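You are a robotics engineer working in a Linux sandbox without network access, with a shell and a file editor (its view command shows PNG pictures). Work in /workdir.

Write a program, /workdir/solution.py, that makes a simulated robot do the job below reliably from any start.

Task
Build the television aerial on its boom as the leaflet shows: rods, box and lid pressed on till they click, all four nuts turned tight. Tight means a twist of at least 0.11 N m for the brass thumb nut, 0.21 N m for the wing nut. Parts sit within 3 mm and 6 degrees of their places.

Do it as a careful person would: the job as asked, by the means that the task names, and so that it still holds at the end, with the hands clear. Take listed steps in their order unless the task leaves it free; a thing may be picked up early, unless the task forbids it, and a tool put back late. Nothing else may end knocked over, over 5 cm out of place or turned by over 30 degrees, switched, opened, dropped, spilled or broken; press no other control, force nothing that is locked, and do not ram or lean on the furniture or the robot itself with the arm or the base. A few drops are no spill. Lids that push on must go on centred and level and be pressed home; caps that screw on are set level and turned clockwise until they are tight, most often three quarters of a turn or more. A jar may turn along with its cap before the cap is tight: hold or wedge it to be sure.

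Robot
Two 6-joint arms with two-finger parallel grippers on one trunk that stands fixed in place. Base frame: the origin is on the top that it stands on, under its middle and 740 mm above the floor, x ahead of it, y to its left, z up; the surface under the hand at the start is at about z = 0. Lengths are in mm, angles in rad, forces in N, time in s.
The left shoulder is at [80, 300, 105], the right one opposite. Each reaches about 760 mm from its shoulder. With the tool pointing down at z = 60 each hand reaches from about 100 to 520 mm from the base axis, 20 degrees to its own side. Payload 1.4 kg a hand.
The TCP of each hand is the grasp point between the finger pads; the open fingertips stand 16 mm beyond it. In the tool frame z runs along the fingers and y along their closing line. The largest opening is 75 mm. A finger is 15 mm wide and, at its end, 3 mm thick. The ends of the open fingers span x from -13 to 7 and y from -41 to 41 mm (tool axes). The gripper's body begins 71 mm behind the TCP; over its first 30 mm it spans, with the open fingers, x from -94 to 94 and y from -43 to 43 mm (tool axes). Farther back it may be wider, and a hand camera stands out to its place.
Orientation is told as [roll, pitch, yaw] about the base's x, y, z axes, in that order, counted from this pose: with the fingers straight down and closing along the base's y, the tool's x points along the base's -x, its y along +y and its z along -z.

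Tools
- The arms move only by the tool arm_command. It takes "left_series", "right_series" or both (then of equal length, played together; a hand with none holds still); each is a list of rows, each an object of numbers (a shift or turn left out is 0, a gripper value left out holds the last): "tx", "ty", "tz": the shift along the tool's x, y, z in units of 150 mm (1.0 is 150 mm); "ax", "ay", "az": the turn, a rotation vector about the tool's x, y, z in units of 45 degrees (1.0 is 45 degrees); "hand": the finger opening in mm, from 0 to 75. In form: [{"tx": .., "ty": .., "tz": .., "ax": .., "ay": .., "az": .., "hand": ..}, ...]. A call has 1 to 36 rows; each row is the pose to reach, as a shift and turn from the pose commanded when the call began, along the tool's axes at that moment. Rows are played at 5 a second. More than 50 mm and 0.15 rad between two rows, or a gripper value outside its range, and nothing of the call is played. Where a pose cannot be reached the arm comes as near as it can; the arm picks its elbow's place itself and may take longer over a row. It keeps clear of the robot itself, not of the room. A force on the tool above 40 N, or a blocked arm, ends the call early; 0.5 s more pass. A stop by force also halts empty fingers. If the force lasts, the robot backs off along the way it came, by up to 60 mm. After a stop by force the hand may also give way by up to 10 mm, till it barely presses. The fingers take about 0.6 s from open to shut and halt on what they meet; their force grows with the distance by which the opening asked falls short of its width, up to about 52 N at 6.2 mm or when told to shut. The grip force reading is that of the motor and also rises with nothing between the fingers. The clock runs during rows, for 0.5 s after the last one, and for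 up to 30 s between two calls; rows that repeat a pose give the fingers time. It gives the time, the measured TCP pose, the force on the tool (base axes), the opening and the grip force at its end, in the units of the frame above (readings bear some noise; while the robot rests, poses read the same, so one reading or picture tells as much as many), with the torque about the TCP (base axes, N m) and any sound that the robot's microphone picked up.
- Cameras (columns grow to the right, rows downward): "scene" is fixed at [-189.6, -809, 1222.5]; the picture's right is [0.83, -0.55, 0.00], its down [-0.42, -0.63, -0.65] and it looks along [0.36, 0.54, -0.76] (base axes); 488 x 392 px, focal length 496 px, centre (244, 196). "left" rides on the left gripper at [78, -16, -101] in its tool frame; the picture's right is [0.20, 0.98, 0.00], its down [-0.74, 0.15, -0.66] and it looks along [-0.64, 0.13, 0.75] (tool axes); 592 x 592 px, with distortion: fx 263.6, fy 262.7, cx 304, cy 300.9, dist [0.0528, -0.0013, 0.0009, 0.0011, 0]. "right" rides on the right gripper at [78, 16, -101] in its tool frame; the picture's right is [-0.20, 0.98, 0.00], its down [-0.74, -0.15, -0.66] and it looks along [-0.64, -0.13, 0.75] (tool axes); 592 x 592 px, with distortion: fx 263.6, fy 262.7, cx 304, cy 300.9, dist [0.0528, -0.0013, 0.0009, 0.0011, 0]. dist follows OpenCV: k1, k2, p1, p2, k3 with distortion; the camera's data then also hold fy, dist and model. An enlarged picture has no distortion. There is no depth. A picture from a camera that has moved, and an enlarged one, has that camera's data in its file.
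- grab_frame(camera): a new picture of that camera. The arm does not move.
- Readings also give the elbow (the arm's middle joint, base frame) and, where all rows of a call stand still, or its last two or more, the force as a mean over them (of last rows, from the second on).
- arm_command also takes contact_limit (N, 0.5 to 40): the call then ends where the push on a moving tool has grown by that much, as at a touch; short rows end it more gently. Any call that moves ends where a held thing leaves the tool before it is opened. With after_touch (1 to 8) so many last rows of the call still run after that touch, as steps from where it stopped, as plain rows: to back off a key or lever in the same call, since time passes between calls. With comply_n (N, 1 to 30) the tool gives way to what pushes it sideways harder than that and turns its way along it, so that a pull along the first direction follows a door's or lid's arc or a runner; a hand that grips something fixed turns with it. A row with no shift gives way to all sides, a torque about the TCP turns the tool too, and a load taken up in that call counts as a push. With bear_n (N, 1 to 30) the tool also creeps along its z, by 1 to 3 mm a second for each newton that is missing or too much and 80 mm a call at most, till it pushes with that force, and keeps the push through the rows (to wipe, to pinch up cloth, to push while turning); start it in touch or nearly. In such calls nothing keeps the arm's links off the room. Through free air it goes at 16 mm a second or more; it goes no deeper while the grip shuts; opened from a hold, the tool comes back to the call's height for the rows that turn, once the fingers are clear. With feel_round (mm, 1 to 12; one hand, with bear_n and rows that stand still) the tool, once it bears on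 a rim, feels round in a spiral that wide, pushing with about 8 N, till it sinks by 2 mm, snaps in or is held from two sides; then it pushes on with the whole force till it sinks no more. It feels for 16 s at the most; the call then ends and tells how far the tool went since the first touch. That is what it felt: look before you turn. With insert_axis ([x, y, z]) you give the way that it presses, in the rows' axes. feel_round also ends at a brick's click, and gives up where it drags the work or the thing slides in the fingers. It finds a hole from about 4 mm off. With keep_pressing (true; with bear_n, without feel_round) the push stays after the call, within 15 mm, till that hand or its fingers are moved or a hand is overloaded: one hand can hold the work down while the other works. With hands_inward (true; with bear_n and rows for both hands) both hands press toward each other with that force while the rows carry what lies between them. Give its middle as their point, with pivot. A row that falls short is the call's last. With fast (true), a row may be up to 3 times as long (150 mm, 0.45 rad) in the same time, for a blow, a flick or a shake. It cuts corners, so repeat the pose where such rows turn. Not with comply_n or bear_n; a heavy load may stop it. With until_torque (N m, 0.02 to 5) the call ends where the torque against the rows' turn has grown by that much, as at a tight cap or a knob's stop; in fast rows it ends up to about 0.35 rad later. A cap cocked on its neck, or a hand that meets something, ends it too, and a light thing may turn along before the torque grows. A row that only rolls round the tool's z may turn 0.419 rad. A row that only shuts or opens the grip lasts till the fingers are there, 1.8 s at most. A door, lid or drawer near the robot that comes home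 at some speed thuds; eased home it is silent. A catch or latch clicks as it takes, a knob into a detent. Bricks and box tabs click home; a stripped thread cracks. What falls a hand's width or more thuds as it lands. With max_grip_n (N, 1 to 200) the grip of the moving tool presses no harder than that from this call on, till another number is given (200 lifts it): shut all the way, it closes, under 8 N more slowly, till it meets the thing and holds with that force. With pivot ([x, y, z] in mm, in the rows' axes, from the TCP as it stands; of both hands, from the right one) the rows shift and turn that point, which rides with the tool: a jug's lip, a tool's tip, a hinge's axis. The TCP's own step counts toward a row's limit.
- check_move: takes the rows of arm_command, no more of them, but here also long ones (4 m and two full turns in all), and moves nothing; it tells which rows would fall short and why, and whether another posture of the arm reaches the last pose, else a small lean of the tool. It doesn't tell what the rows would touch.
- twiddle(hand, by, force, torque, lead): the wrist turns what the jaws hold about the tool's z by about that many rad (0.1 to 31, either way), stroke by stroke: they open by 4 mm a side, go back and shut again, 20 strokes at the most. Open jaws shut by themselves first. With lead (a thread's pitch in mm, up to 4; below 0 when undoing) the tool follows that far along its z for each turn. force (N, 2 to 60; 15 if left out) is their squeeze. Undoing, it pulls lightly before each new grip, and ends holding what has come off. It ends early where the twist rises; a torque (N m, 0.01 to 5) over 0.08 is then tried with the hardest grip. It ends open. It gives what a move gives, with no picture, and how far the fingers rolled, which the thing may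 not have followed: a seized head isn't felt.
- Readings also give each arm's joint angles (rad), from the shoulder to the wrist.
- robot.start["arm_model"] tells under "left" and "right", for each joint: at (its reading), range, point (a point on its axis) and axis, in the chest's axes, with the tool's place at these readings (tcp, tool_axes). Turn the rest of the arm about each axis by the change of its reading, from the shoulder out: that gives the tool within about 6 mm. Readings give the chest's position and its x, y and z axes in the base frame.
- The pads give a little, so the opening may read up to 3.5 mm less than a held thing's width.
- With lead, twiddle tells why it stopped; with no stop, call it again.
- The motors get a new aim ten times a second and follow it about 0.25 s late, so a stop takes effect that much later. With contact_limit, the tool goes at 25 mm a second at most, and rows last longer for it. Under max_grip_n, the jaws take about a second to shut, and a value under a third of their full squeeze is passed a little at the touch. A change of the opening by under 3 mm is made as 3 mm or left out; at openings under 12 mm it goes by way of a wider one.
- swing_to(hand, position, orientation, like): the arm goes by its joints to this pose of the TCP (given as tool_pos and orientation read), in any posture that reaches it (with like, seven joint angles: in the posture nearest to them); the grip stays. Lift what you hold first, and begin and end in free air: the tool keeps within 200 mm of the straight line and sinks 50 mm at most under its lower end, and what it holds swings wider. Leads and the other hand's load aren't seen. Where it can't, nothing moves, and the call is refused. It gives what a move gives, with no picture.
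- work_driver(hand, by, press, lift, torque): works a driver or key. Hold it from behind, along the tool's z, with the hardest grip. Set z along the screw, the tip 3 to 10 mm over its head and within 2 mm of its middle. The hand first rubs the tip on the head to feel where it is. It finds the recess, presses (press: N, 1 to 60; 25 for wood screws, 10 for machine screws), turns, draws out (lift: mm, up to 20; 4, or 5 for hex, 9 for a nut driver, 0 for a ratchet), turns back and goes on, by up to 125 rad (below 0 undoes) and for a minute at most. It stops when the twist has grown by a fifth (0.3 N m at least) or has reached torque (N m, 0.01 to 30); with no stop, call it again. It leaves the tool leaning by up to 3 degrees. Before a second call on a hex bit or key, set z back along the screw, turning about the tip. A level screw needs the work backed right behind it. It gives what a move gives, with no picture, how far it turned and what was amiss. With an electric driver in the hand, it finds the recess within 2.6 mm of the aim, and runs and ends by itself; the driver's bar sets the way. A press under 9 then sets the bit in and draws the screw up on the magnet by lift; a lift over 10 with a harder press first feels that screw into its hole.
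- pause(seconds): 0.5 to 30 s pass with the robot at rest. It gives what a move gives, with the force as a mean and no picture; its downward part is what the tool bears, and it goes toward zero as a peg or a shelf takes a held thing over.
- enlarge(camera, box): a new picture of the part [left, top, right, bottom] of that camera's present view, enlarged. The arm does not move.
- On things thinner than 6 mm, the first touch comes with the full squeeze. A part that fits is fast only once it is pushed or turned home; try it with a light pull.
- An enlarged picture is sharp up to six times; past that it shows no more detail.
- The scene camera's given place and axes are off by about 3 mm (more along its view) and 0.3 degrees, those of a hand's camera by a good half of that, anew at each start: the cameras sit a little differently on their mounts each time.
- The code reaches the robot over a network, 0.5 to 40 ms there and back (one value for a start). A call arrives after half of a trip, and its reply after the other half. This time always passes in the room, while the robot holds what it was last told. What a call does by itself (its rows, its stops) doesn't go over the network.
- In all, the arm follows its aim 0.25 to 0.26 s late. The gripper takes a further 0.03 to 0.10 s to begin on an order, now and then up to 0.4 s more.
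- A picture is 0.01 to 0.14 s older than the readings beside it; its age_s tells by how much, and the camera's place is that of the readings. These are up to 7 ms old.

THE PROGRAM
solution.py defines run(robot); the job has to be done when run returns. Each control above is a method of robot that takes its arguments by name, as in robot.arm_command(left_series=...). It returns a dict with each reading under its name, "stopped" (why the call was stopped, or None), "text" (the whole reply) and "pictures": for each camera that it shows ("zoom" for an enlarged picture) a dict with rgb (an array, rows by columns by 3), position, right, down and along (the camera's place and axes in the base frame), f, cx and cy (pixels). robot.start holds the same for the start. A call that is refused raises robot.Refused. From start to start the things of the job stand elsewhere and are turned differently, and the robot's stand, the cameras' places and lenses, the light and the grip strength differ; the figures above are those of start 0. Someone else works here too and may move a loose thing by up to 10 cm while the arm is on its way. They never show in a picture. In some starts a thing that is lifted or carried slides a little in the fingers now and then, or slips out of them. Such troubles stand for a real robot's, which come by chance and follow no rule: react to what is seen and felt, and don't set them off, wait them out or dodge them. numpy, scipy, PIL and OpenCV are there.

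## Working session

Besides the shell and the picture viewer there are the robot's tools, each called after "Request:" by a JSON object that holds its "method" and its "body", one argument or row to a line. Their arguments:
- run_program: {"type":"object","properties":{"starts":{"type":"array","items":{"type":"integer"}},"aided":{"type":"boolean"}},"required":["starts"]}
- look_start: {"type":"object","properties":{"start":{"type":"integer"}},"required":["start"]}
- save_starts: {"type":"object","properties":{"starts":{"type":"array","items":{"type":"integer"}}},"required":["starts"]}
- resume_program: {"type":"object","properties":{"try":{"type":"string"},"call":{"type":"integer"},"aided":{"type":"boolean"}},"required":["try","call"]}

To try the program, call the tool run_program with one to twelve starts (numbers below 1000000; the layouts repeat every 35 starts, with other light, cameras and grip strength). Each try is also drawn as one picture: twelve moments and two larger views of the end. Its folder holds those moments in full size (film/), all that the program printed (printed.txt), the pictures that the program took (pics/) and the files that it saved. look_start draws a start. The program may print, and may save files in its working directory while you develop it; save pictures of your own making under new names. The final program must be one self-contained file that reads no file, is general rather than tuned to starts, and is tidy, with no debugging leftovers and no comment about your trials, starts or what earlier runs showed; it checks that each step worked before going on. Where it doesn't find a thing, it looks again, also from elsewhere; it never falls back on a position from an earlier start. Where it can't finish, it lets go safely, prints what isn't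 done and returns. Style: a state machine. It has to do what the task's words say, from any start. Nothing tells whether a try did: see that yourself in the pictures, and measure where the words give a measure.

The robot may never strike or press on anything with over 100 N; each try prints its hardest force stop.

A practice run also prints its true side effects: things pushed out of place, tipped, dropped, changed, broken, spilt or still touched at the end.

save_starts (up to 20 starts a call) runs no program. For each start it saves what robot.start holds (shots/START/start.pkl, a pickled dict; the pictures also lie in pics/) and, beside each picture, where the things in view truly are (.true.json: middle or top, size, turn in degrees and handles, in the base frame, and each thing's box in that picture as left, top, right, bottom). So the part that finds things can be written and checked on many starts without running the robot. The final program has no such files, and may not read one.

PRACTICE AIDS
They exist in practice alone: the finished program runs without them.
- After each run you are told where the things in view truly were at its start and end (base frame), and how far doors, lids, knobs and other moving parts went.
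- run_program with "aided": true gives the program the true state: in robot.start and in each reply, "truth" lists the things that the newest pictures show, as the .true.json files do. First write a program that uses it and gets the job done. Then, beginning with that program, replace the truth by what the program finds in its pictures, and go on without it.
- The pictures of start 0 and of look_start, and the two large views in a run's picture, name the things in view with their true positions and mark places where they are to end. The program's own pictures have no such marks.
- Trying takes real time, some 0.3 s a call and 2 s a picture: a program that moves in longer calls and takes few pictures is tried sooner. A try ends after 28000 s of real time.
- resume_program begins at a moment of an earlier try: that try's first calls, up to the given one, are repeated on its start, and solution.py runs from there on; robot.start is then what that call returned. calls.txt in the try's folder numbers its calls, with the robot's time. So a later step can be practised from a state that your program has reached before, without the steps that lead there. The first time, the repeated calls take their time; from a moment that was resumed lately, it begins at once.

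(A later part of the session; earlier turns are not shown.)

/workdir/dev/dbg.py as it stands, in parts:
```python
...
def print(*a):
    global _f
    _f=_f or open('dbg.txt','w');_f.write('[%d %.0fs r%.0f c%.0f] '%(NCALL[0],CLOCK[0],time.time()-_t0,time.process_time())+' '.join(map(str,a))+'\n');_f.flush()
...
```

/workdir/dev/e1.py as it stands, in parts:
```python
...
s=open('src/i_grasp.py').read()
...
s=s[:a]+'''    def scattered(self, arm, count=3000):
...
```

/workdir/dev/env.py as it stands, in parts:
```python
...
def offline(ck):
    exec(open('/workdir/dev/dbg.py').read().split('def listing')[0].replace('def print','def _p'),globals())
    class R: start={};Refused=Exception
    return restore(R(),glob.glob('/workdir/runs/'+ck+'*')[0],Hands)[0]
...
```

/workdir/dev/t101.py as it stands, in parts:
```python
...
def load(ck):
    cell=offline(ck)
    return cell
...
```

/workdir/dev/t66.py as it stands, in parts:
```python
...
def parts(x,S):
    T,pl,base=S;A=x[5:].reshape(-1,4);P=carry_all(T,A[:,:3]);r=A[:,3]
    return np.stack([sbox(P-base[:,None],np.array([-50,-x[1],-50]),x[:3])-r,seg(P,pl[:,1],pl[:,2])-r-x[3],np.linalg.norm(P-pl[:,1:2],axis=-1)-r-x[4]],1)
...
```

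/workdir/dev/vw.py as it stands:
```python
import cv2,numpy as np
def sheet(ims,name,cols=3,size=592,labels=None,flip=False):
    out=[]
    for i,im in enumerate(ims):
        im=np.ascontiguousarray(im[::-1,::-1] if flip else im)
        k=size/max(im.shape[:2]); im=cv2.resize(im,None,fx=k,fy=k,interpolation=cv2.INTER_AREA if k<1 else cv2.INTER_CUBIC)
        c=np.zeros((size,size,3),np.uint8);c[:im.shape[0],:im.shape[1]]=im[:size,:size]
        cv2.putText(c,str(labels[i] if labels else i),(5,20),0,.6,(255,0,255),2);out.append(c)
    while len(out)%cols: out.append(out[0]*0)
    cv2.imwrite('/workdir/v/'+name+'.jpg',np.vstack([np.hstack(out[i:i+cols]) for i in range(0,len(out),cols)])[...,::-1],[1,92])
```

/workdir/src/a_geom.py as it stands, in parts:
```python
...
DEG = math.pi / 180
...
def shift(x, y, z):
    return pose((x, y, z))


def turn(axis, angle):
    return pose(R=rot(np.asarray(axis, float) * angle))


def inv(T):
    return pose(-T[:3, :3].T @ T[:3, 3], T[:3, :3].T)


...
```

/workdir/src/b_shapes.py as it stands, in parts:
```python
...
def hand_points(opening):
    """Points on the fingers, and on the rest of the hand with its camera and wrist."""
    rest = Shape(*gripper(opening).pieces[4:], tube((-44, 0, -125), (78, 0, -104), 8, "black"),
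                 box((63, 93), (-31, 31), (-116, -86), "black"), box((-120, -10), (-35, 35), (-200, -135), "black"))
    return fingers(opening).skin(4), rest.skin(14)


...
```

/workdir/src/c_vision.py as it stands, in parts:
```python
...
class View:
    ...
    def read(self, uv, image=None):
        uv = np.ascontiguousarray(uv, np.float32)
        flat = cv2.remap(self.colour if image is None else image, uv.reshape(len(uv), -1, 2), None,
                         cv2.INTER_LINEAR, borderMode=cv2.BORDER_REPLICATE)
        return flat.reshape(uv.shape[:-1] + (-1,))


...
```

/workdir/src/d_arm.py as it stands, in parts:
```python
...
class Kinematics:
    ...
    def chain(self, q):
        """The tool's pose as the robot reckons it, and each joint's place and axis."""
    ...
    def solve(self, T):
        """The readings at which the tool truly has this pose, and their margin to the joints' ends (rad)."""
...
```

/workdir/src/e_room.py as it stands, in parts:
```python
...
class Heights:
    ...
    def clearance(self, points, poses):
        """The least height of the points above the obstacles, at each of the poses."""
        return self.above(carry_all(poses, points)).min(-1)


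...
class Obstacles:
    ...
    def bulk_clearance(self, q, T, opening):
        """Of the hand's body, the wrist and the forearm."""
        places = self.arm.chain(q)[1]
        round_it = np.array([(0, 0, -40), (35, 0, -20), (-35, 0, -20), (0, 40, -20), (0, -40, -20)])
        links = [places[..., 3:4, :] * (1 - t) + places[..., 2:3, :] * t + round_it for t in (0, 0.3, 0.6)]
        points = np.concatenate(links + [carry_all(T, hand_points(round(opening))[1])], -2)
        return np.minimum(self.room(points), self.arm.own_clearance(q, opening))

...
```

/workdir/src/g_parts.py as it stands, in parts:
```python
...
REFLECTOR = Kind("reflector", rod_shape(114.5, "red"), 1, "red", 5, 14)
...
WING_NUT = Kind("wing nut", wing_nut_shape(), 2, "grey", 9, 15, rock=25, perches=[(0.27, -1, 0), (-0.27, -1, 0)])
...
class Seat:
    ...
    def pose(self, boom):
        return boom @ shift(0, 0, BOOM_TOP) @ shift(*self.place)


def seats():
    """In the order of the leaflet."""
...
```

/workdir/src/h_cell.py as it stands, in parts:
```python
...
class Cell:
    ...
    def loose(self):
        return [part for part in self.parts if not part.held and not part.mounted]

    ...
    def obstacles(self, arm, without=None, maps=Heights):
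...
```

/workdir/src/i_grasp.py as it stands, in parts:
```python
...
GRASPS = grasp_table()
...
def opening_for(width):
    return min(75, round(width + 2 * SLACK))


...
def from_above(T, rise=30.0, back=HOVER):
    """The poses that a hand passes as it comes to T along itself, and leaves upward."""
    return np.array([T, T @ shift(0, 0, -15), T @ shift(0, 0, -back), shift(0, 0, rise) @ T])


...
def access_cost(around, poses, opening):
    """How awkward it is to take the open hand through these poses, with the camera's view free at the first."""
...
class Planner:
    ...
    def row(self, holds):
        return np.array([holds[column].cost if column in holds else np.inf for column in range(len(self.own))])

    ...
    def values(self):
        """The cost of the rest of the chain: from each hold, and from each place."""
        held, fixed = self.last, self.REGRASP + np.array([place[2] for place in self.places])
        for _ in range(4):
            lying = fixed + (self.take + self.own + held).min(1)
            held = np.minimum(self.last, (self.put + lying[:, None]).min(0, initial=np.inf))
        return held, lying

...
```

```bash
cd /workdir; export OMP_NUM_THREADS=1 OPENBLAS_NUM_THREADS=1; cat > dev/t102.py <<'E'
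exec(open('/workdir/dev/env.py').read())
cell=offline('052_start57/ck1400')
S=seats();seat=next(s for s in S if s.kind is REFLECTOR)
part=next(p for p in cell.loose() if p.kind is REFLECTOR)
nut=min((p for p in cell.parts if p.kind is WING_NUT),key=lambda p:p.pose[1,3])
arm=cell.arms[0]
for yaw in range(0,180,15):
    nut.pose=S[3].pose(cell.boom)@turn(Z,yaw*DEG)
    around=cell.obstacles(arm,part);row=[]
    for o in (30,26,24,22,20):
        r=[]
        for i,t in ((0,0),(1,0),(2,0),(3,0),(6,1)):
            T=seat.pose(cell.boom)@REFLECTOR.twins[t]@GRASPS[REFLECTOR][i].pose
            r.append(around.tight.clearance(hand_points(o)[0],from_above(T[None],seat.entry+8,20)).min(0).item())
        row.append('%d:'%o+''.join('%4.0f'%x for x in r))
    print('%3d'%yaw,' | '.join(row))
# all other seats: which mounting grasps pass, and how near the limit
import glob
for ck in sorted(glob.glob('/workdir/runs/052_start57/ck*_fit_*')):
    n=os.path.basename(ck)[:6];cell=offline('052_start57/'+n)
    d=pickle.load(open(ck,'rb'))['extra'];seat=S[d['seat']];part=cell.parts[d['part']];out=[]
    for arm in cell.arms:
        around=cell.obstacles(arm,part)
        for i,g in enumerate(GRASPS[seat.kind]):
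            if not g.mounts: continue
            best=None
            for twin in seat.kind.twins:
                poses=from_above((seat.pose(cell.boom)@twin@g.pose)[None],seat.entry+8,20);q,m=arm.solve(poses)
                if m.min()>0.004:
                    c=(around.tight.clearance(hand_points(opening_for(g.width))[0],poses).min(0).item(),around.bulk_clearance(q,poses,opening_for(g.width)).min())
                    best=c if best is None or c[0]>best[0] else best
            if best: out.append('%s%d:%.0f/%.0f'%(arm.side[0],i,*best))
    print(n,seat.kind.name,d['load']['grasp'],d['load']['opening'],*out)
E
python dev/t102.py; grep -n "class Seat" -A24 src/g_parts.py; grep -n "def grip" -A22 src/d_arm.py;  grep -n "def withdraw" -A22 src/d_arm.py; grep -n "def press" -A26 src/d_arm.py
```

```text
  0 30:   3   3   4   5   3 | 26:   3   3   4   5   3 | 24:   3   3   4   5   3 | 22:   3   3   4   5   3 | 20:   3   3   4   5   3
 15 30:   3   3   4   5   3 | 26:   3   3   4   5   3 | 24:   3   3   4   5   3 | 22:   3   3   4   5   3 | 20:   3   3   4   5   3
 30 30:   1  -0  -2   5   3 | 26:   3   3   4   5   3 | 24:   3   3   4   5   3 | 22:   3   3   4   5   3 | 20:   3   3   4   5   3
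 45 30:  -6  -7  -7  -0   3 | 26:   3  -3  -3   5   3 | 24:   3   1   1   5   3 | 22:   3   3   1   5   3 | 20:   3   3   4   5   3
 60 30:  -9  -9 -10 -10   3 | 26:  -4  -8  -6  -5   3 | 24:  -4  -1  -2  -0   3 | 22:   3   3   1  -0   3 | 20:   3   3   2   2   3
 75 30:  -7  -9 -10 -10   3 | 26:  -6  -8  -8  -9   3 | 24:  -1  -4  -6  -5   3 | 22:  -1  -4  -5  -5   3 | 20:   3   3  -2  -2   3
 90 30:  -5  -8  -9  -9   3 | 26:  -5  -7  -9  -9   3 | 24:  -2  -3  -5  -5   3 | 22:   3  -3  -2  -5   3 | 20:   3   0   2  -2   3
105 30:  -3  -7  -9  -9   3 | 26:  -3  -5  -8  -7   3 | 24:   3  -2  -4  -5   3 | 22:   3   0  -4  -2   3 | 20:   3   3  -1   2   3
120 30:  -1  -5  -8  -9   3 | 26:   1  -2  -6  -5   3 | 24:   3   3  -4  -2   3 | 22:   3   3   4   2   3 | 20:   3   3   4   2   3
135 30:   3   2  -3  -5   3 | 26:   3   3   4   2   3 | 24:   3   3   4   2   3 | 22:   3   3   4   5   3 | 20:   3   3   4   5   3
150 30:   3   3   4   2   3 | 26:   3   3   4   5   3 | 24:   3   3   4   5   3 | 22:   3   3   4   5   3 | 20:   3   3   4   5   3
165 30:   3   3   4   5   3 | 26:   3   3   4   5   3 | 24:   3   3   4   5   3 | 22:   3   3   4   5   3 | 20:   3   3   4   5   3
ck0168 clamp block 2 32 l0:4/30 l1:5/34 l2:5/41 l3:6/37 r0:4/30 r1:5/34 r2:5/41
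ck0215 strap 1 32 l0:31/57 l1:32/62 l2:32/68 l3:33/64 l4:32/60 l6:31/64 r0:31/57 r1:32/62 r2:32/68
ck0431 wing nut 0 44 l0:63/74
ck0695 wing nut 0 44 l0:63/74
ck0895 box base 1 50 l0:5/69 l2:5/70 r0:5/69 r1:6/71 r2:5/70
ck0953 dipole 3 28 l0:6/56 l1:7/49 l2:8/53 l3:9/60 l35:7/51 l36:7/47 r0:6/56 r1:7/49 r2:8/53 r3:9/60
ck0998 board 2 28 l0:8/51 l1:9/52 l3:9/55 l4:8/42 r0:8/51 r1:9/52 r2:9/54 r3:9/53
ck1055 thumb nut 0 28 r0:18/62
ck1199 thumb nut 0 28 l0:18/62 r0:18/62
ck1373 lid 0 57 r0:2/66
ck1435 reflector 0 30 l0:3/31 l1:-2/24 l2:-4/21 l3:-5/22 l4:-7/21 l6:3/14 r0:3/31 r1:-2/24 r2:-4/21 r3:-5/22
ck1527 rod 3 30 l0:1/20 l1:3/26 l4:3/30 l5:-2/26 l6:-7/23 r0:1/20 r1:3/26 r2:4/30 r3:5/32 r4:3/25
ck1610 rod 3 30 l5:4/45 l6:3/40 r0:3/52 r1:3/51 r2:4/52 r3:5/54 r4:4/53
ck1665 rod 3 30 r0:3/52 r1:3/51 r2:4/52 r3:5/54 r4:4/53
ck1811 rod 3 30 r0:3/36 r1:3/51 r2:4/52 r3:5/54 r4:4/53
ck1857 rod 0 30 r0:3/32 r1:3/50 r2:4/52 r3:5/54 r4:4/53
ck1909 rod 3 30 r0:3/32 r1:3/50 r2:4/52 r3:5/54 r4:4/53
ck1999 rod 3 30 r0:3/42 r1:3/51 r2:4/52 r3:5/54 r4:4/53
ck2076 rod 3 30 r0:3/47 r1:3/51 r2:4/52 r3:5/54 r4:4/53
ck2180 rod 3 30 r0:3/52 r1:3/51 r2:4/52 r3:5/54 r4:4/53
213:class Seat:
214-    """Where a part belongs, and how it is fixed there: "rests", "clicks" or "screws"."""
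215-    kind: Kind
216-    place: tuple            # from the middle of the boom's top
217-    fixing: str
218-    entry: float            # how far above its seat the part first meets what guides it
219-    stop: float = 0.0       # how far above its seat the part comes to rest before it is fixed
220-    key: tuple = (0, 0, 0)  # the point of the part that has to be aligned
221-    part: Part = None       # once it may no longer be lifted off
222-    fixed: bool = False     # a click has been heard, or a tight nut's twist has been felt
223-    done: bool = False
224-
225-    def pose(self, boom):
226-        return boom @ shift(0, 0, BOOM_TOP) @ shift(*self.place)
227-
228-
229-def seats():
230-    """In the order of the leaflet."""
231-    clamp = np.mean(STUDS)
232-    return [Seat(BLOCK, (0, clamp, 0), "rests", 44),
233-            Seat(STRAP, (0, clamp, 22), "rests", 22),
234-            *[Seat(WING_NUT, (0, y, 26), "screws", 18, 6) for y in STUDS],
235-            Seat(BASE, (0, BOX_HOLE, 0), "clicks", 11, 1),
236-            Seat(DIPOLE, (0, BOX_HOLE + 35.4, 0.4), "rests", 18, key=(0, -35.4, 8.6)),
237-            Seat(BOARD, (0, BOX_HOLE, 13.8), "rests", 13.2),
293:    def grip(self, opening, **options):
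294-        """Open or shut the fingers, and give them time to get there."""
295-        self.send([self.aim] * 4, hand=opening, **options)
296-
297-    def look(self, points=None, border=1.15):
298-        """A picture of the hand's camera; enlarged round these points, if any are given."""
299-        box_px = None if points is None else self.frame_round(points, border)
300-        if box_px is None:
301-            view = View(self.call("grab_frame", camera=self.side)["pictures"][self.side])
302-        else:
303-            view = View(self.call("enlarge", camera=self.side, box=box_px)["pictures"]["zoom"])
304-        view.pose = self.pose @ self.mount
305-        view.height_doubt = self.height_doubt
306-        return view
307-
308-    @property
309-    def height_doubt(self):
310-        """By how much the hand's height may be misjudged: the farther the arm is stretched, the more."""
311-        return max(1.3, (norm((self.pose[:3, 3] - self.base)[:2]) - 280) / 75)
312-
313-    def frame_round(self, points, border):
314-        """The square part of the picture that holds these points, or None if that is most of it."""
315-        uv = self.lens.pixels(carry(inv(self.pose @ self.mount), points))
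249:    def withdraw(self, way):
250-        """Take the hand away by a shift.  Where the arm cannot go straight on, the shoulder gains the height."""
251-        path, margin = self.solve(line_between(self.pose, pose(way) @ self.pose, 12))
252-        path = [self.q, *path[np.cumprod(margin > -0.01) > 0]]
253-        short = self.pose[2, 3] + way[2] - self.pose_at(path[-1])[2, 3]
254-        if short > 2:
255-            path += list(path[-1] + np.outer((0.5, 1), np.eye(6)[1] * short / self.jacobian(path[-1])[2, 1]))
256-        return self.follow(path[1:] or path)
257-
258-    def inch(self, steps):
259-        """Turn single joints by a little.  They stick and then jump, so each is led more and more until it has gone."""
260-        way = np.sign(steps) * (np.abs(steps) > JUMP / 2)
261-        goal = self.q + steps
262-        for lead in (0.5, 0.7, 0.9, 1.1, 1.3, 1.6, 2.0, None):
263-            going = (way * (goal - self.q) > JUMP / 2) & (lead is not None)
264-            aim = np.where(going, goal + way * (PLAY + (lead or 0) * self.friction), self.motors) - self.droop
265-            stopped = way.any() and self.send([np.where(way != 0, aim, self.aim)])
266-            if stopped or not going.any():
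267-                return stopped
268-
269-    def settle(self, T, within=1.2):
270-        """Correct what is left between the TCP and a place close by: by the wrist, and one more joint for the depth."""
271-        for _ in range(3):
285:    def press(self, T, clicks):
286-        """Bear down at this pose harder and harder, until the count of clicks has reached this number."""
287-        q = self.solve(T)[0]
288-        for force in range(9, 40, 3):
289-            if self.follow([q, q], push=-force * Z) or self.clicks >= clicks:
290-                break
291-        self.follow([q, q], push=np.outer((force / 2 * self.aim_known, 0), -Z))
292-
293-    def grip(self, opening, **options):
294-        """Open or shut the fingers, and give them time to get there."""
295-        self.send([self.aim] * 4, hand=opening, **options)
296-
297-    def look(self, points=None, border=1.15):
298-        """A picture of the hand's camera; enlarged round these points, if any are given."""
299-        box_px = None if points is None else self.frame_round(points, border)
300-        if box_px is None:
301-            view = View(self.call("grab_frame", camera=self.side)["pictures"][self.side])
302-        else:
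303-            view = View(self.call("enlarge", camera=self.side, box=box_px)["pictures"]["zoom"])
304-        view.pose = self.pose @ self.mount
305-        view.height_doubt = self.height_doubt
306-        return view
307-
308-    @property
309-    def height_doubt(self):
310-        """By how much the hand's height may be misjudged: the farther the arm is stretched, the more."""
311-        return max(1.3, (norm((self.pose[:3, 3] - self.base)[:2]) - 280) / 75)
```

```bash
cd /workdir; export OMP_NUM_THREADS=1 OPENBLAS_NUM_THREADS=1; cat > dev/t103.py <<'E'
exec(open('/workdir/dev/env.py').read())
import re
booms={}
for d in sorted(glob.glob('/workdir/runs/*_start*')):
    f=sorted(glob.glob(d+'/ck*.pkl'))
    if f and int(os.path.basename(d)[:3])>37:
        try: booms[int(d.split('start')[-1])%35]=pickle.load(open(f[-1],'rb'))['boom'][:2,3].round()
        except Exception as e: pass
cell=offline('052_start57/ck1400')
S=seats();seat=next(s for s in S if s.kind is REFLECTOR)
cell.parts=[p for p in cell.parts if p.mounted]
nut=min((p for p in cell.parts if p.kind is WING_NUT),key=lambda p:p.pose[1,3])
pos=sorted({(int(round(b[0]/10)*10),int(round(b[1]/5)*5)) for b in booms.values()})
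print(len(booms),pos)
for b in pos:
    B=shift(*b,0);M=B@inv(cell.boom)
    for p in cell.parts: p.pose=M@p.pose
    cell.leaflet=M@cell.leaflet;cell.boom=B;out=[]
    for o in (30,26,22,20):
        s=''
        for yaw in range(30,150,10):
            nut.pose=S[3].pose(cell.boom)@turn(Z,yaw*DEG);ok=set()
            for arm in cell.arms:
                around=cell.obstacles(arm)
                T=np.array([seat.pose(B)@tw@g.pose for g in GRASPS[REFLECTOR][:7] for tw in REFLECTOR.twins])
                c=access_cost(around,from_above(T,seat.entry+8,20),o)
                ok|=set(np.flatnonzero(np.isfinite(c))//len(REFLECTOR.twins))
            s+=str(min(ok)) if ok else '-'
        out.append('%d:%s'%(o,s))
    print(b,*out)
E
python dev/t103.py
```

```text
32 [(280, 270), (330, -185), (330, -180), (330, -175), (330, -80), (330, -30), (330, 20), (330, 70), (330, 120), (330, 215), (330, 220), (330, 320), (330, 330)]
(280, 270) 30:034445566600 26:000445550000 22:000004000000 20:000000000000
(330, -185) 30:036666555500 26:000665550000 22:000005000000 20:000000000000
(330, -180) 30:034446666600 26:000446660000 22:000004000000 20:000000000000
(330, -175) 30:034446666600 26:000446660000 22:000004000000 20:000000000000
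(330, -80) 30:034446555500 26:000445550000 22:000004000000 20:000000000000
(330, -30) 30:034445554400 26:000445550000 22:000004000000 20:000000000000
(330, 20) 30:034445566600 26:000445550000 22:000004000000 20:000000000000
(330, 70) 30:0344455---00 26:000445550000 22:000004000000 20:000000000000
(330, 120) 30:0344455---00 26:000445550000 22:000004000000 20:000000000000
(330, 215) 30:0344455---00 26:000445550000 22:000004000000 20:000000000000
(330, 220) 30:0344455---00 26:000445550000 22:000004000000 20:000000000000
(330, 320) 30:0344455---00 26:000445550000 22:000004000000 20:000000000000
(330, 330) 30:0344455---00 26:000445550000 22:000004000000 20:000000000000
```

```bash
cd /workdir; export OMP_NUM_THREADS=1 OPENBLAS_NUM_THREADS=1; cat > dev/t104.py <<'E'
exec(open('/workdir/dev/env.py').read())
for d in sorted(glob.glob('/workdir/runs/*_start*')):
    f=sorted(glob.glob(d+'/ck*fit_reflector.pkl'))
    if f:
        c=pickle.load(open(f[0],'rb'))
        nuts=sorted((p['pose'] for p in c['parts'] if p['kind']=='wing nut'),key=lambda T:T[1,3])
        n=len(glob.glob(d+'/ck*choose_reflector.pkl'))
        print(os.path.basename(d),int(d.split('start')[-1])%35,c['boom'][:2,3].round(),[round(math.degrees(math.atan2(T[1,0],T[0,0]))%180) for T in nuts],'grasp',c['extra']['load']['grasp'],'arm',c['active'],'moves',n,len(f))
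E
python dev/t104.py
```

```text
034_start0 0 [339.  21.] [5, 15] grasp 3 arm 0 moves 4 2
035_start1 1 [327. -78.] [136, 144] grasp 1 arm 0 moves 3 1
035_start14 14 [331. 219.] [14, 20] grasp 3 arm 0 moves 2 1
035_start16 16 [ 321. -178.] [123, 127] grasp 0 arm 0 moves 3 1
035_start19 19 [325. -73.] [139, 150] grasp 0 arm 0 moves 3 1
035_start2 2 [325.  71.] [167, 176] grasp 3 arm 0 moves 1 1
035_start4 4 [ 318. -179.] [119, 125] grasp 6 arm 0 moves 9 2
035_start5 5 [ 330. -177.] [115, 123] grasp 0 arm 0 moves 2 1
035_start8 8 [ 333. -177.] [122, 128] grasp 5 arm 0 moves 3 1
037_start0 0 [341.  20.] [158, 174] grasp 3 arm 0 moves 4 1
037_start10 10 [326. -82.] [140, 148] grasp 2 arm 0 moves 2 1
037_start11 11 [324. -73.] [136, 149] grasp 0 arm 0 moves 3 1
037_start12 12 [321.  23.] [163, 174] grasp 3 arm 0 moves 4 1
037_start15 15 [332.  18.] [159, 168] grasp 3 arm 0 moves 3 1
037_start17 17 [322. -29.] [148, 159] grasp 2 arm 0 moves 2 1
037_start19 19 [326. -74.] [143, 147] grasp 2 arm 0 moves 3 1
037_start3 3 [324. 322.] [24, 31] grasp 3 arm 0 moves 2 1
037_start6 6 [330. -79.] [141, 149] grasp 2 arm 0 moves 4 2
046_start10 10 [329. -78.] [141, 148] grasp 1 arm 0 moves 2 1
046_start11 11 [329. -79.] [136, 147] grasp 1 arm 0 moves 3 1
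046_start13 13 [329. -79.] [131, 143] grasp 1 arm 0 moves 3 1
046_start17 17 [329. -29.] [150, 160] grasp 3 arm 0 moves 2 1
046_start18 18 [329. -79.] [133, 145] grasp 1 arm 0 moves 6 1
046_start37 2 [328.  73.] [165, 176] grasp 3 arm 0 moves 1 1
046_start40 5 [ 330. -179.] [117, 122] grasp 5 arm 0 moves 2 1
046_start49 14 [329. 221.] [16, 27] grasp 3 arm 0 moves 2 1
046_start51 16 [ 328. -184.] [122, 129] grasp 0 arm 0 moves 3 1
046_start6 6 [328. -79.] [138, 149] grasp 1 arm 0 moves 2 1
046_start7 7 [327.  21.] [161, 171] grasp 3 arm 0 moves 3 2
047_start20 20 [ 329. -179.] [84, 131] grasp 6 arm 0 moves 3 1
047_start21 21 [329. -79.] [141, 149] grasp 3 arm 0 moves 3 1
047_start22 22 [ 332. -175.] [117, 132] grasp 6 arm 0 moves 2 1
047_start23 23 [280. 272.] [34, 38] grasp 3 arm 0 moves 3 1
047_start24 24 [330.  71.] [165, 179] grasp 3 arm 0 moves 3 1
047_start25 25 [328.  20.] [156, 168] grasp 3 arm 0 moves 1 1
047_start26 26 [328. -29.] [146, 156] grasp 1 arm 0 moves 3 1
047_start27 27 [332. 215.] [18, 24] grasp 3 arm 0 moves 3 1
047_start29 29 [329. 121.] [176, 5] grasp 3 arm 0 moves 2 1
047_start30 30 [330. 321.] [25, 29] grasp 3 arm 0 moves 3 1
049_start28 28 [ 329. -179.] [43, 128] grasp 3 arm 0 moves 3 1
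049_start31 31 [330. 321.] [31, 35] grasp 3 arm 0 moves 3 1
049_start42 7 [327.  21.] [159, 168] grasp 3 arm 0 moves 1 1
049_start50 15 [329.  21.] [155, 169] grasp 3 arm 0 moves 3 1
049_start54 19 [330. -79.] [135, 148] grasp 0 arm 0 moves 3 1
049_start58 23 [280. 272.] [34, 42] grasp 3 arm 0 moves 3 1
049_start70 0 [329.  21.] [158, 167] grasp 3 arm 0 moves 3 1
049_start71 1 [329. -79.] [134, 146] grasp 1 arm 0 moves 3 1
049_start73 3 [329. 328.] [14, 31] grasp 3 arm 0 moves 3 1
049_start74 4 [ 329. -179.] [123, 138] grasp 6 arm 0 moves 3 2
049_start78 8 [ 329. -179.] [120, 128] grasp 6 arm 0 moves 3 1
049_start82 12 [329.  20.] [163, 175] grasp 3 arm 0 moves 3 1
052_start57 22 [ 331. -175.] [122, 132] grasp 0 arm 0 moves 2 1
052_start72 2 [328.  72.] [166, 179] grasp 3 arm 0 moves 1 1
052_start75 5 [ 330. -178.] [122, 121] grasp 0 arm 0 moves 2 1
052_start76 6 [327. -79.] [138, 148] grasp 1 arm 0 moves 2 1
052_start79 9 [331. 219.] [19, 21] grasp 3 arm 0 moves 2 1
052_start80 10 [329. -79.] [140, 148] grasp 1 arm 0 moves 2 1
052_start81 11 [330. -79.] [136, 149] grasp 1 arm 0 moves 5 2
052_start83 13 [329. -80.] [134, 144] grasp 1 arm 0 moves 2 1
052_start84 14 [329. 221.] [17, 21] grasp 3 arm 0 moves 2 1
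052_start86 16 [ 328. -184.] [123, 132] grasp 0 arm 0 moves 3 1
052_start87 17 [330. -29.] [146, 158] grasp 1 arm 0 moves 2 1
052_start88 18 [330. -80.] [135, 143] grasp 1 arm 0 moves 4 2
053_start80 10 [329. -79.] [140, 148] grasp 1 arm 0 moves 1 1
```

```bash
cd /workdir; cat > dev/t105.py <<'E'
import glob,re,os
for f in sorted(glob.glob('/workdir/runs/0[45]*/dbg.txt')):
    if int(f.split('/')[-2][:3])<46: continue
    last=[];chain=None;part=None;seq=[]
    for l in open(f):
        if '> tick_off' in l: seq=[]
        if '  chain ' in l: chain=l.split('chain')[1].strip()
        if '  dest' in l and 'None' not in l:
            d=l.split('dest')[1].strip();xy=tuple(round(float(x)/15) for x in re.findall(r'-?\d+\.?\d*',d)[:2])+(d.split(',')[-1],)
            seq.append((xy,d,chain,l.split()[0]))
            if sum(s[0]==xy for s in seq)>=3 or (len(seq)>1 and seq[-2][0]==xy and seq[-2][2]!=chain and chain.endswith('M')):
                print(f.split('/')[-2],l.split()[0],'n',sum(s[0]==xy for s in seq),d,'<-',chain)
E
python dev/t105.py | cut -c1-190 | head -70
```

```text
046_start13 [1224 n 2 ([465.0, 335.0, 11.0], 0) <- reflector [465. 335.  16.] tilt 0 cost 0.33 left w 16 z [ 0.3   0.17 -0.94] M
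046_start18 [1360 n 2 ([235.0, 295.0, 11.0], 0) <- reflector [235. 295.  16.] tilt 0 cost 0.33 left w 16 z [ 0.17  0.3  -0.94] M
046_start18 [1376 n 3 ([235.0, 295.0, 11.0], 0) <- reflector [235. 295.  16.] tilt 0 cost 0.33 left w 16 z [ 0.17  0.3  -0.94] M
046_start40 [1041 n 3 ([145.0, -15.0, 11.0], 0) <- box base [511.  27.  16.] tilt 1 cost 2.38 left w 35.6 z [ 0.22 -0.05 -0.97] M
046_start7 [1094 n 2 ([165.0, 35.0, 11.0], 0) <- reflector [165.  35.  16.] tilt 0 cost 0.00 left w 16 z [ 0.  0. -1.] M
047_start25 [1072 n 2 ([165.0, 30.0, 0.0], 0) <- lid [165.  30.  18.] tilt 0 cost 0.00 left w 43 z [ 0.  0. -1.] M
052_start80 [1198 n 2 ([165.0, 135.0, 0.0], 0) <- lid [165. 135.  18.] tilt 0 cost 0.00 right w 43 z [ 0.  0. -1.] M
052_start81 [1325 n 2 ([170.0, 135.0, 11.0], 0) <- reflector [170. 135.  16.] tilt 0 cost 0.33 left w 16 z [ 0.34 -0.   -0.94] M
```

```bash
cd /workdir; grep -n -B9 -A14 "^\[1072 .*dest" runs/047_start25/dbg.txt | cut -c1-170; grep -n -B9 -A14 "^\[1198 .*dest" runs/052_start80/dbg.txt | cut -c1-170; grep -h "held lid True" runs/0[45]*/dbg.txt | grep -v "^$" | sed 's/.*G \[/[/' | awk '{print}' | head -0; grep -h "held lid True" runs/04[6-9]*/dbg.txt runs/05*/dbg.txt | sed 's/.*G \[ *//; s/\].*gap/ /' | awk '$7>35 && $7<45 {printf "%s/%s  ",$3,$5}'
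```

```text
475-[1052 2178s r3545 c95]   chain lid [165.  30.  18.] tilt 0 cost 0.00 left w 43 z [ 0.  0. -1.] M
476-[1052 2178s r3545 c95] > approach lid
477-[1055 2181s r3548 c95]   refind lid 0.89 moved [ 0.01 -2.22  0.22  0.3  -0.18 -1.58] vs rest [ 0.22  0.3  -0.19]
478-[1055 2181s r3548 c95]   hold.follow [ 0.01 -2.22  0.22  0.3  -0.18 -1.58] floor -0.1 score 0.84
479-[1055 2181s r3549 c96] > pick lid
480-[1057 2183s r3551 c96]   hold.follow [-0.32  0.88  0.59  0.59  0.6   0.14] floor 0.1 score 0.91
481-[1069 2193s r3555 c96]   settled [-0.52  0.81 -2.06] -> [-0.15  0.94 -2.31  0.42  0.13  0.03] calls 11 F [-1.3  1.8  0.9]
482-[1072 2196s r3559 c96]   held lid True [0.89, 0.91] G [ 0.7 -0.1  1.8  0.1  1.7 -0.1] gap 42.0
483-[1072 2196s r3559 c96] > put_down lid
484:[1072 2196s r3559 c96]   dest ([165.0, 30.0, 0.0], 0)
485-[1079 2207s r3570 c97]   true 
486-[1079 2207s r3570 c97] > choose lid
487-[1079 2207s r3570 c97]   chain lid [165.  30.  18.] tilt 0 cost 0.00 left w 43 z [ 0.  0. -1.] M
488-[1079 2207s r3570 c97] > approach lid
489-[1082 2209s r3572 c97]   refind lid 0.92 moved [-1.23  0.31  0.15  0.3   1.53 -0.06] vs rest [0.15 0.3  1.53]
490-[1082 2209s r3572 c97]   hold.follow [-1.23  0.31  0.15  0.3   1.53 -0.06] floor -1.0 score 0.9
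491-[1082 2209s r3573 c97]   notice +unknown thing[ 396 -245    8] 0.00
492-[1082 2209s r3573 c97] > pick lid
493-[1084 2211s r3575 c97]   hold.follow [-1.12 -1.67  0.65 -0.36 -0.43 -0.1 ] floor 0.0 score 0.93
494-[1092 2218s r3579 c97]   settled [ 0.91 -1.45 -1.78] -> [-0.43 -0.15 -0.35  0.19  0.08 -0.1 ] calls 7 F [-0.5 -0.4  0.5]
495-[1095 2221s r3583 c97]   held lid True [0.91, 0.91] G [ 2.5 -0.2  0.4 -0.2  0.2  0.2] gap 42.0
496-[1095 2221s r3583 c98] > fit lid
497-[1099 2225s r3588 c98]   look 0.91 [ 2.4 -0.3  0.6 -0.5  0.1  0.2] guide 0.74 [-0.1 -2.8 -1. ] off [-0.4  4.2 38.4  0.6 -0.4  0.2] 
498-[1101 2228s r3593 c98]   look 0.93 [ 2.3 -0.2  0.6 -0.4  0.1  0.2] guide 0.7 [ 1.2  0.3 -1. ] off [-0.4 -4.1 10.4  0.2 -0.2 -0.2] 
517-[1178 2267s r3180 c124]   chain lid [165. 135.  18.] tilt 0 cost 0.00 right w 43 z [ 0.  0. -1.] M
518-[1178 2267s r3180 c124] > approach lid
519-[1184 2283s r3188 c124]   refind lid 0.9 moved [-0.41 -1.44  1.14  0.16  1.63 -0.21] vs rest [1.14 0.17 1.63]
520-[1184 2283s r3188 c124]   hold.follow [-0.41 -1.44  1.14  0.16  1.63 -0.21] floor -0.1 score 0.91
521-[1184 2283s r3189 c125] > pick lid
522-[1186 2285s r3190 c125]   hold.follow [-1.28  0.83  0.47  0.07 -0.01  0.12] floor 0.4 score 0.93
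523-[1195 2292s r3195 c125]   settled [ 0.96 -0.62 -1.1 ] -> [ 0.17 -0.05 -1.43 -0.17 -0.02  0.02] calls 8 F [-1.3 -1.5 -0.4]
524-[1198 2296s r3198 c125]   held lid True [0.91, 0.91] G [ 1.1  0.2  2.3  0.2  0.  -0.1] gap 42.2
525-[1198 2296s r3198 c125] > put_down lid
526:[1198 2296s r3199 c125]   dest ([165.0, 135.0, 0.0], 0)
527-[1205 2304s r3206 c126]   true 
528-[1205 2304s r3206 c126] > choose lid
529-[1205 2304s r3206 c126]   chain lid [165. 135.  18.] tilt 0 cost 0.00 right w 43 z [ 0.  0. -1.] M
530-[1205 2304s r3206 c126] > approach lid
531-[1208 2306s r3208 c126]   refind lid 0.89 moved [-1.43  0.59  1.56  0.3   1.66 -0.02] vs rest [1.56 0.3  1.66]
532-[1208 2306s r3208 c126]   hold.follow [-1.43  0.59  1.56  0.3   1.66 -0.02] floor 0.3 score 0.92
533-[1208 2306s r3208 c126] > pick lid
534-[1210 2307s r3210 c126]   hold.follow [-0.81 -0.14  0.7  -0.   -0.07  0.04] floor 1.0 score 0.93
535-[1211 2309s r3210 c126]   settled [ 0.61 -0.51 -0.38] -> [ 0.61 -0.51 -0.38 -0.04  0.07 -0.15] calls 0 F [-1.  -5.3 -1.5]
536-[1214 2313s r3214 c126]   held lid True [0.92, 0.92] G [ 0.6  0.2  0.6 -0.   0.2  0. ] gap 42.2
537-[1214 2313s r3214 c126] > fit lid
538-[1218 2316s r3219 c127]   look 0.91 [ 0.5  0.1  1.  -0.1 -0.1 -0.1] guide 0.65 [-1.   1.8 -0.8] off [ 2.6 -2.  39.4  0.  -1.  -0.2] 
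539-[1220 2320s r3225 c127]   look 0.89 [ 0.4  0.1  1.  -0.1  0.  -0. ] guide 0.5 [ 1.8 -0.  -0.8] off [-1.4  1.8 10.1  0.2 -0.4 -0. ] 
540-[1225 2323s r3229 c127]   look 0.91 [ 0.5  0.1  0.9 -0.1  0.1 -0. ] guide 0.51 [ 0.9  0.3 -0.8] off [ 0.5 -0.1  9.3 -0.5 -1.   0.1] 
2.8/-0.6  0.2/0.8  -0./-0.  1./-0.6  -0./1.1  1.6/-0.1  -0.3/0.5  0.8/0.1  0.5/-1.5  -0.4/-0.4  -2.9/1.3  -0.1/0.2  -0.7/-0.1  0.2/0.  0.4/-0.3  1.7/0.  0.9/-0.5  0.2/0.4  -1.2/1.2  -0.5/-0.3  1.2/0.4  1./-0.1  -0.8/0.2  0.4/0.3  0.3/-0.4  -0.9/-0.2  -0.3/0.3  2.2/-0.1  1.8/1.7  0.4/0.2  -0.6/0.4  -0.2/0.6  1.2/1.1  0.5/0.1  0.5/0.2  1.3/0.1  -0.4/0.8  0.5/0.1  -0.1/0.2  0.5/0.7  0.1/0.1  0.3/1.1  -0.2/0.4  0.4/0.2  -0./-0.1  -0.5/0.6  0.3/0.4  -0.4/1.5  0.2/0.4  0.1/-0.2  -0.8/0.3  -0.1/0.6  0.6/0.5  1.5/0.2  -0./0.  2.4/0.3  -0.2/0.5  -0.2/-0.5  -0.1/1.  0.3/-0.6  -0.2/-0.8  0.3/1.4  0.3/1.5  0.7/-0.2  -0.2/0.9  2.2/-0.1  0.9/-0.4  1.2/0.2  0.8/1.  -1.4/-0.2  0.5/0.2  2.3/0.  0.6/0.2  -0.1/-0.2  -1.1/1.1  0.7/0.1  -1.3/-2.1  1./-0.2  0.7/0.  0.1/-0.7  0.3/0.9  1.5/0.3  0.9/1.1  0.4/0.3  -0.4/0.7  0.3/0.5  
```

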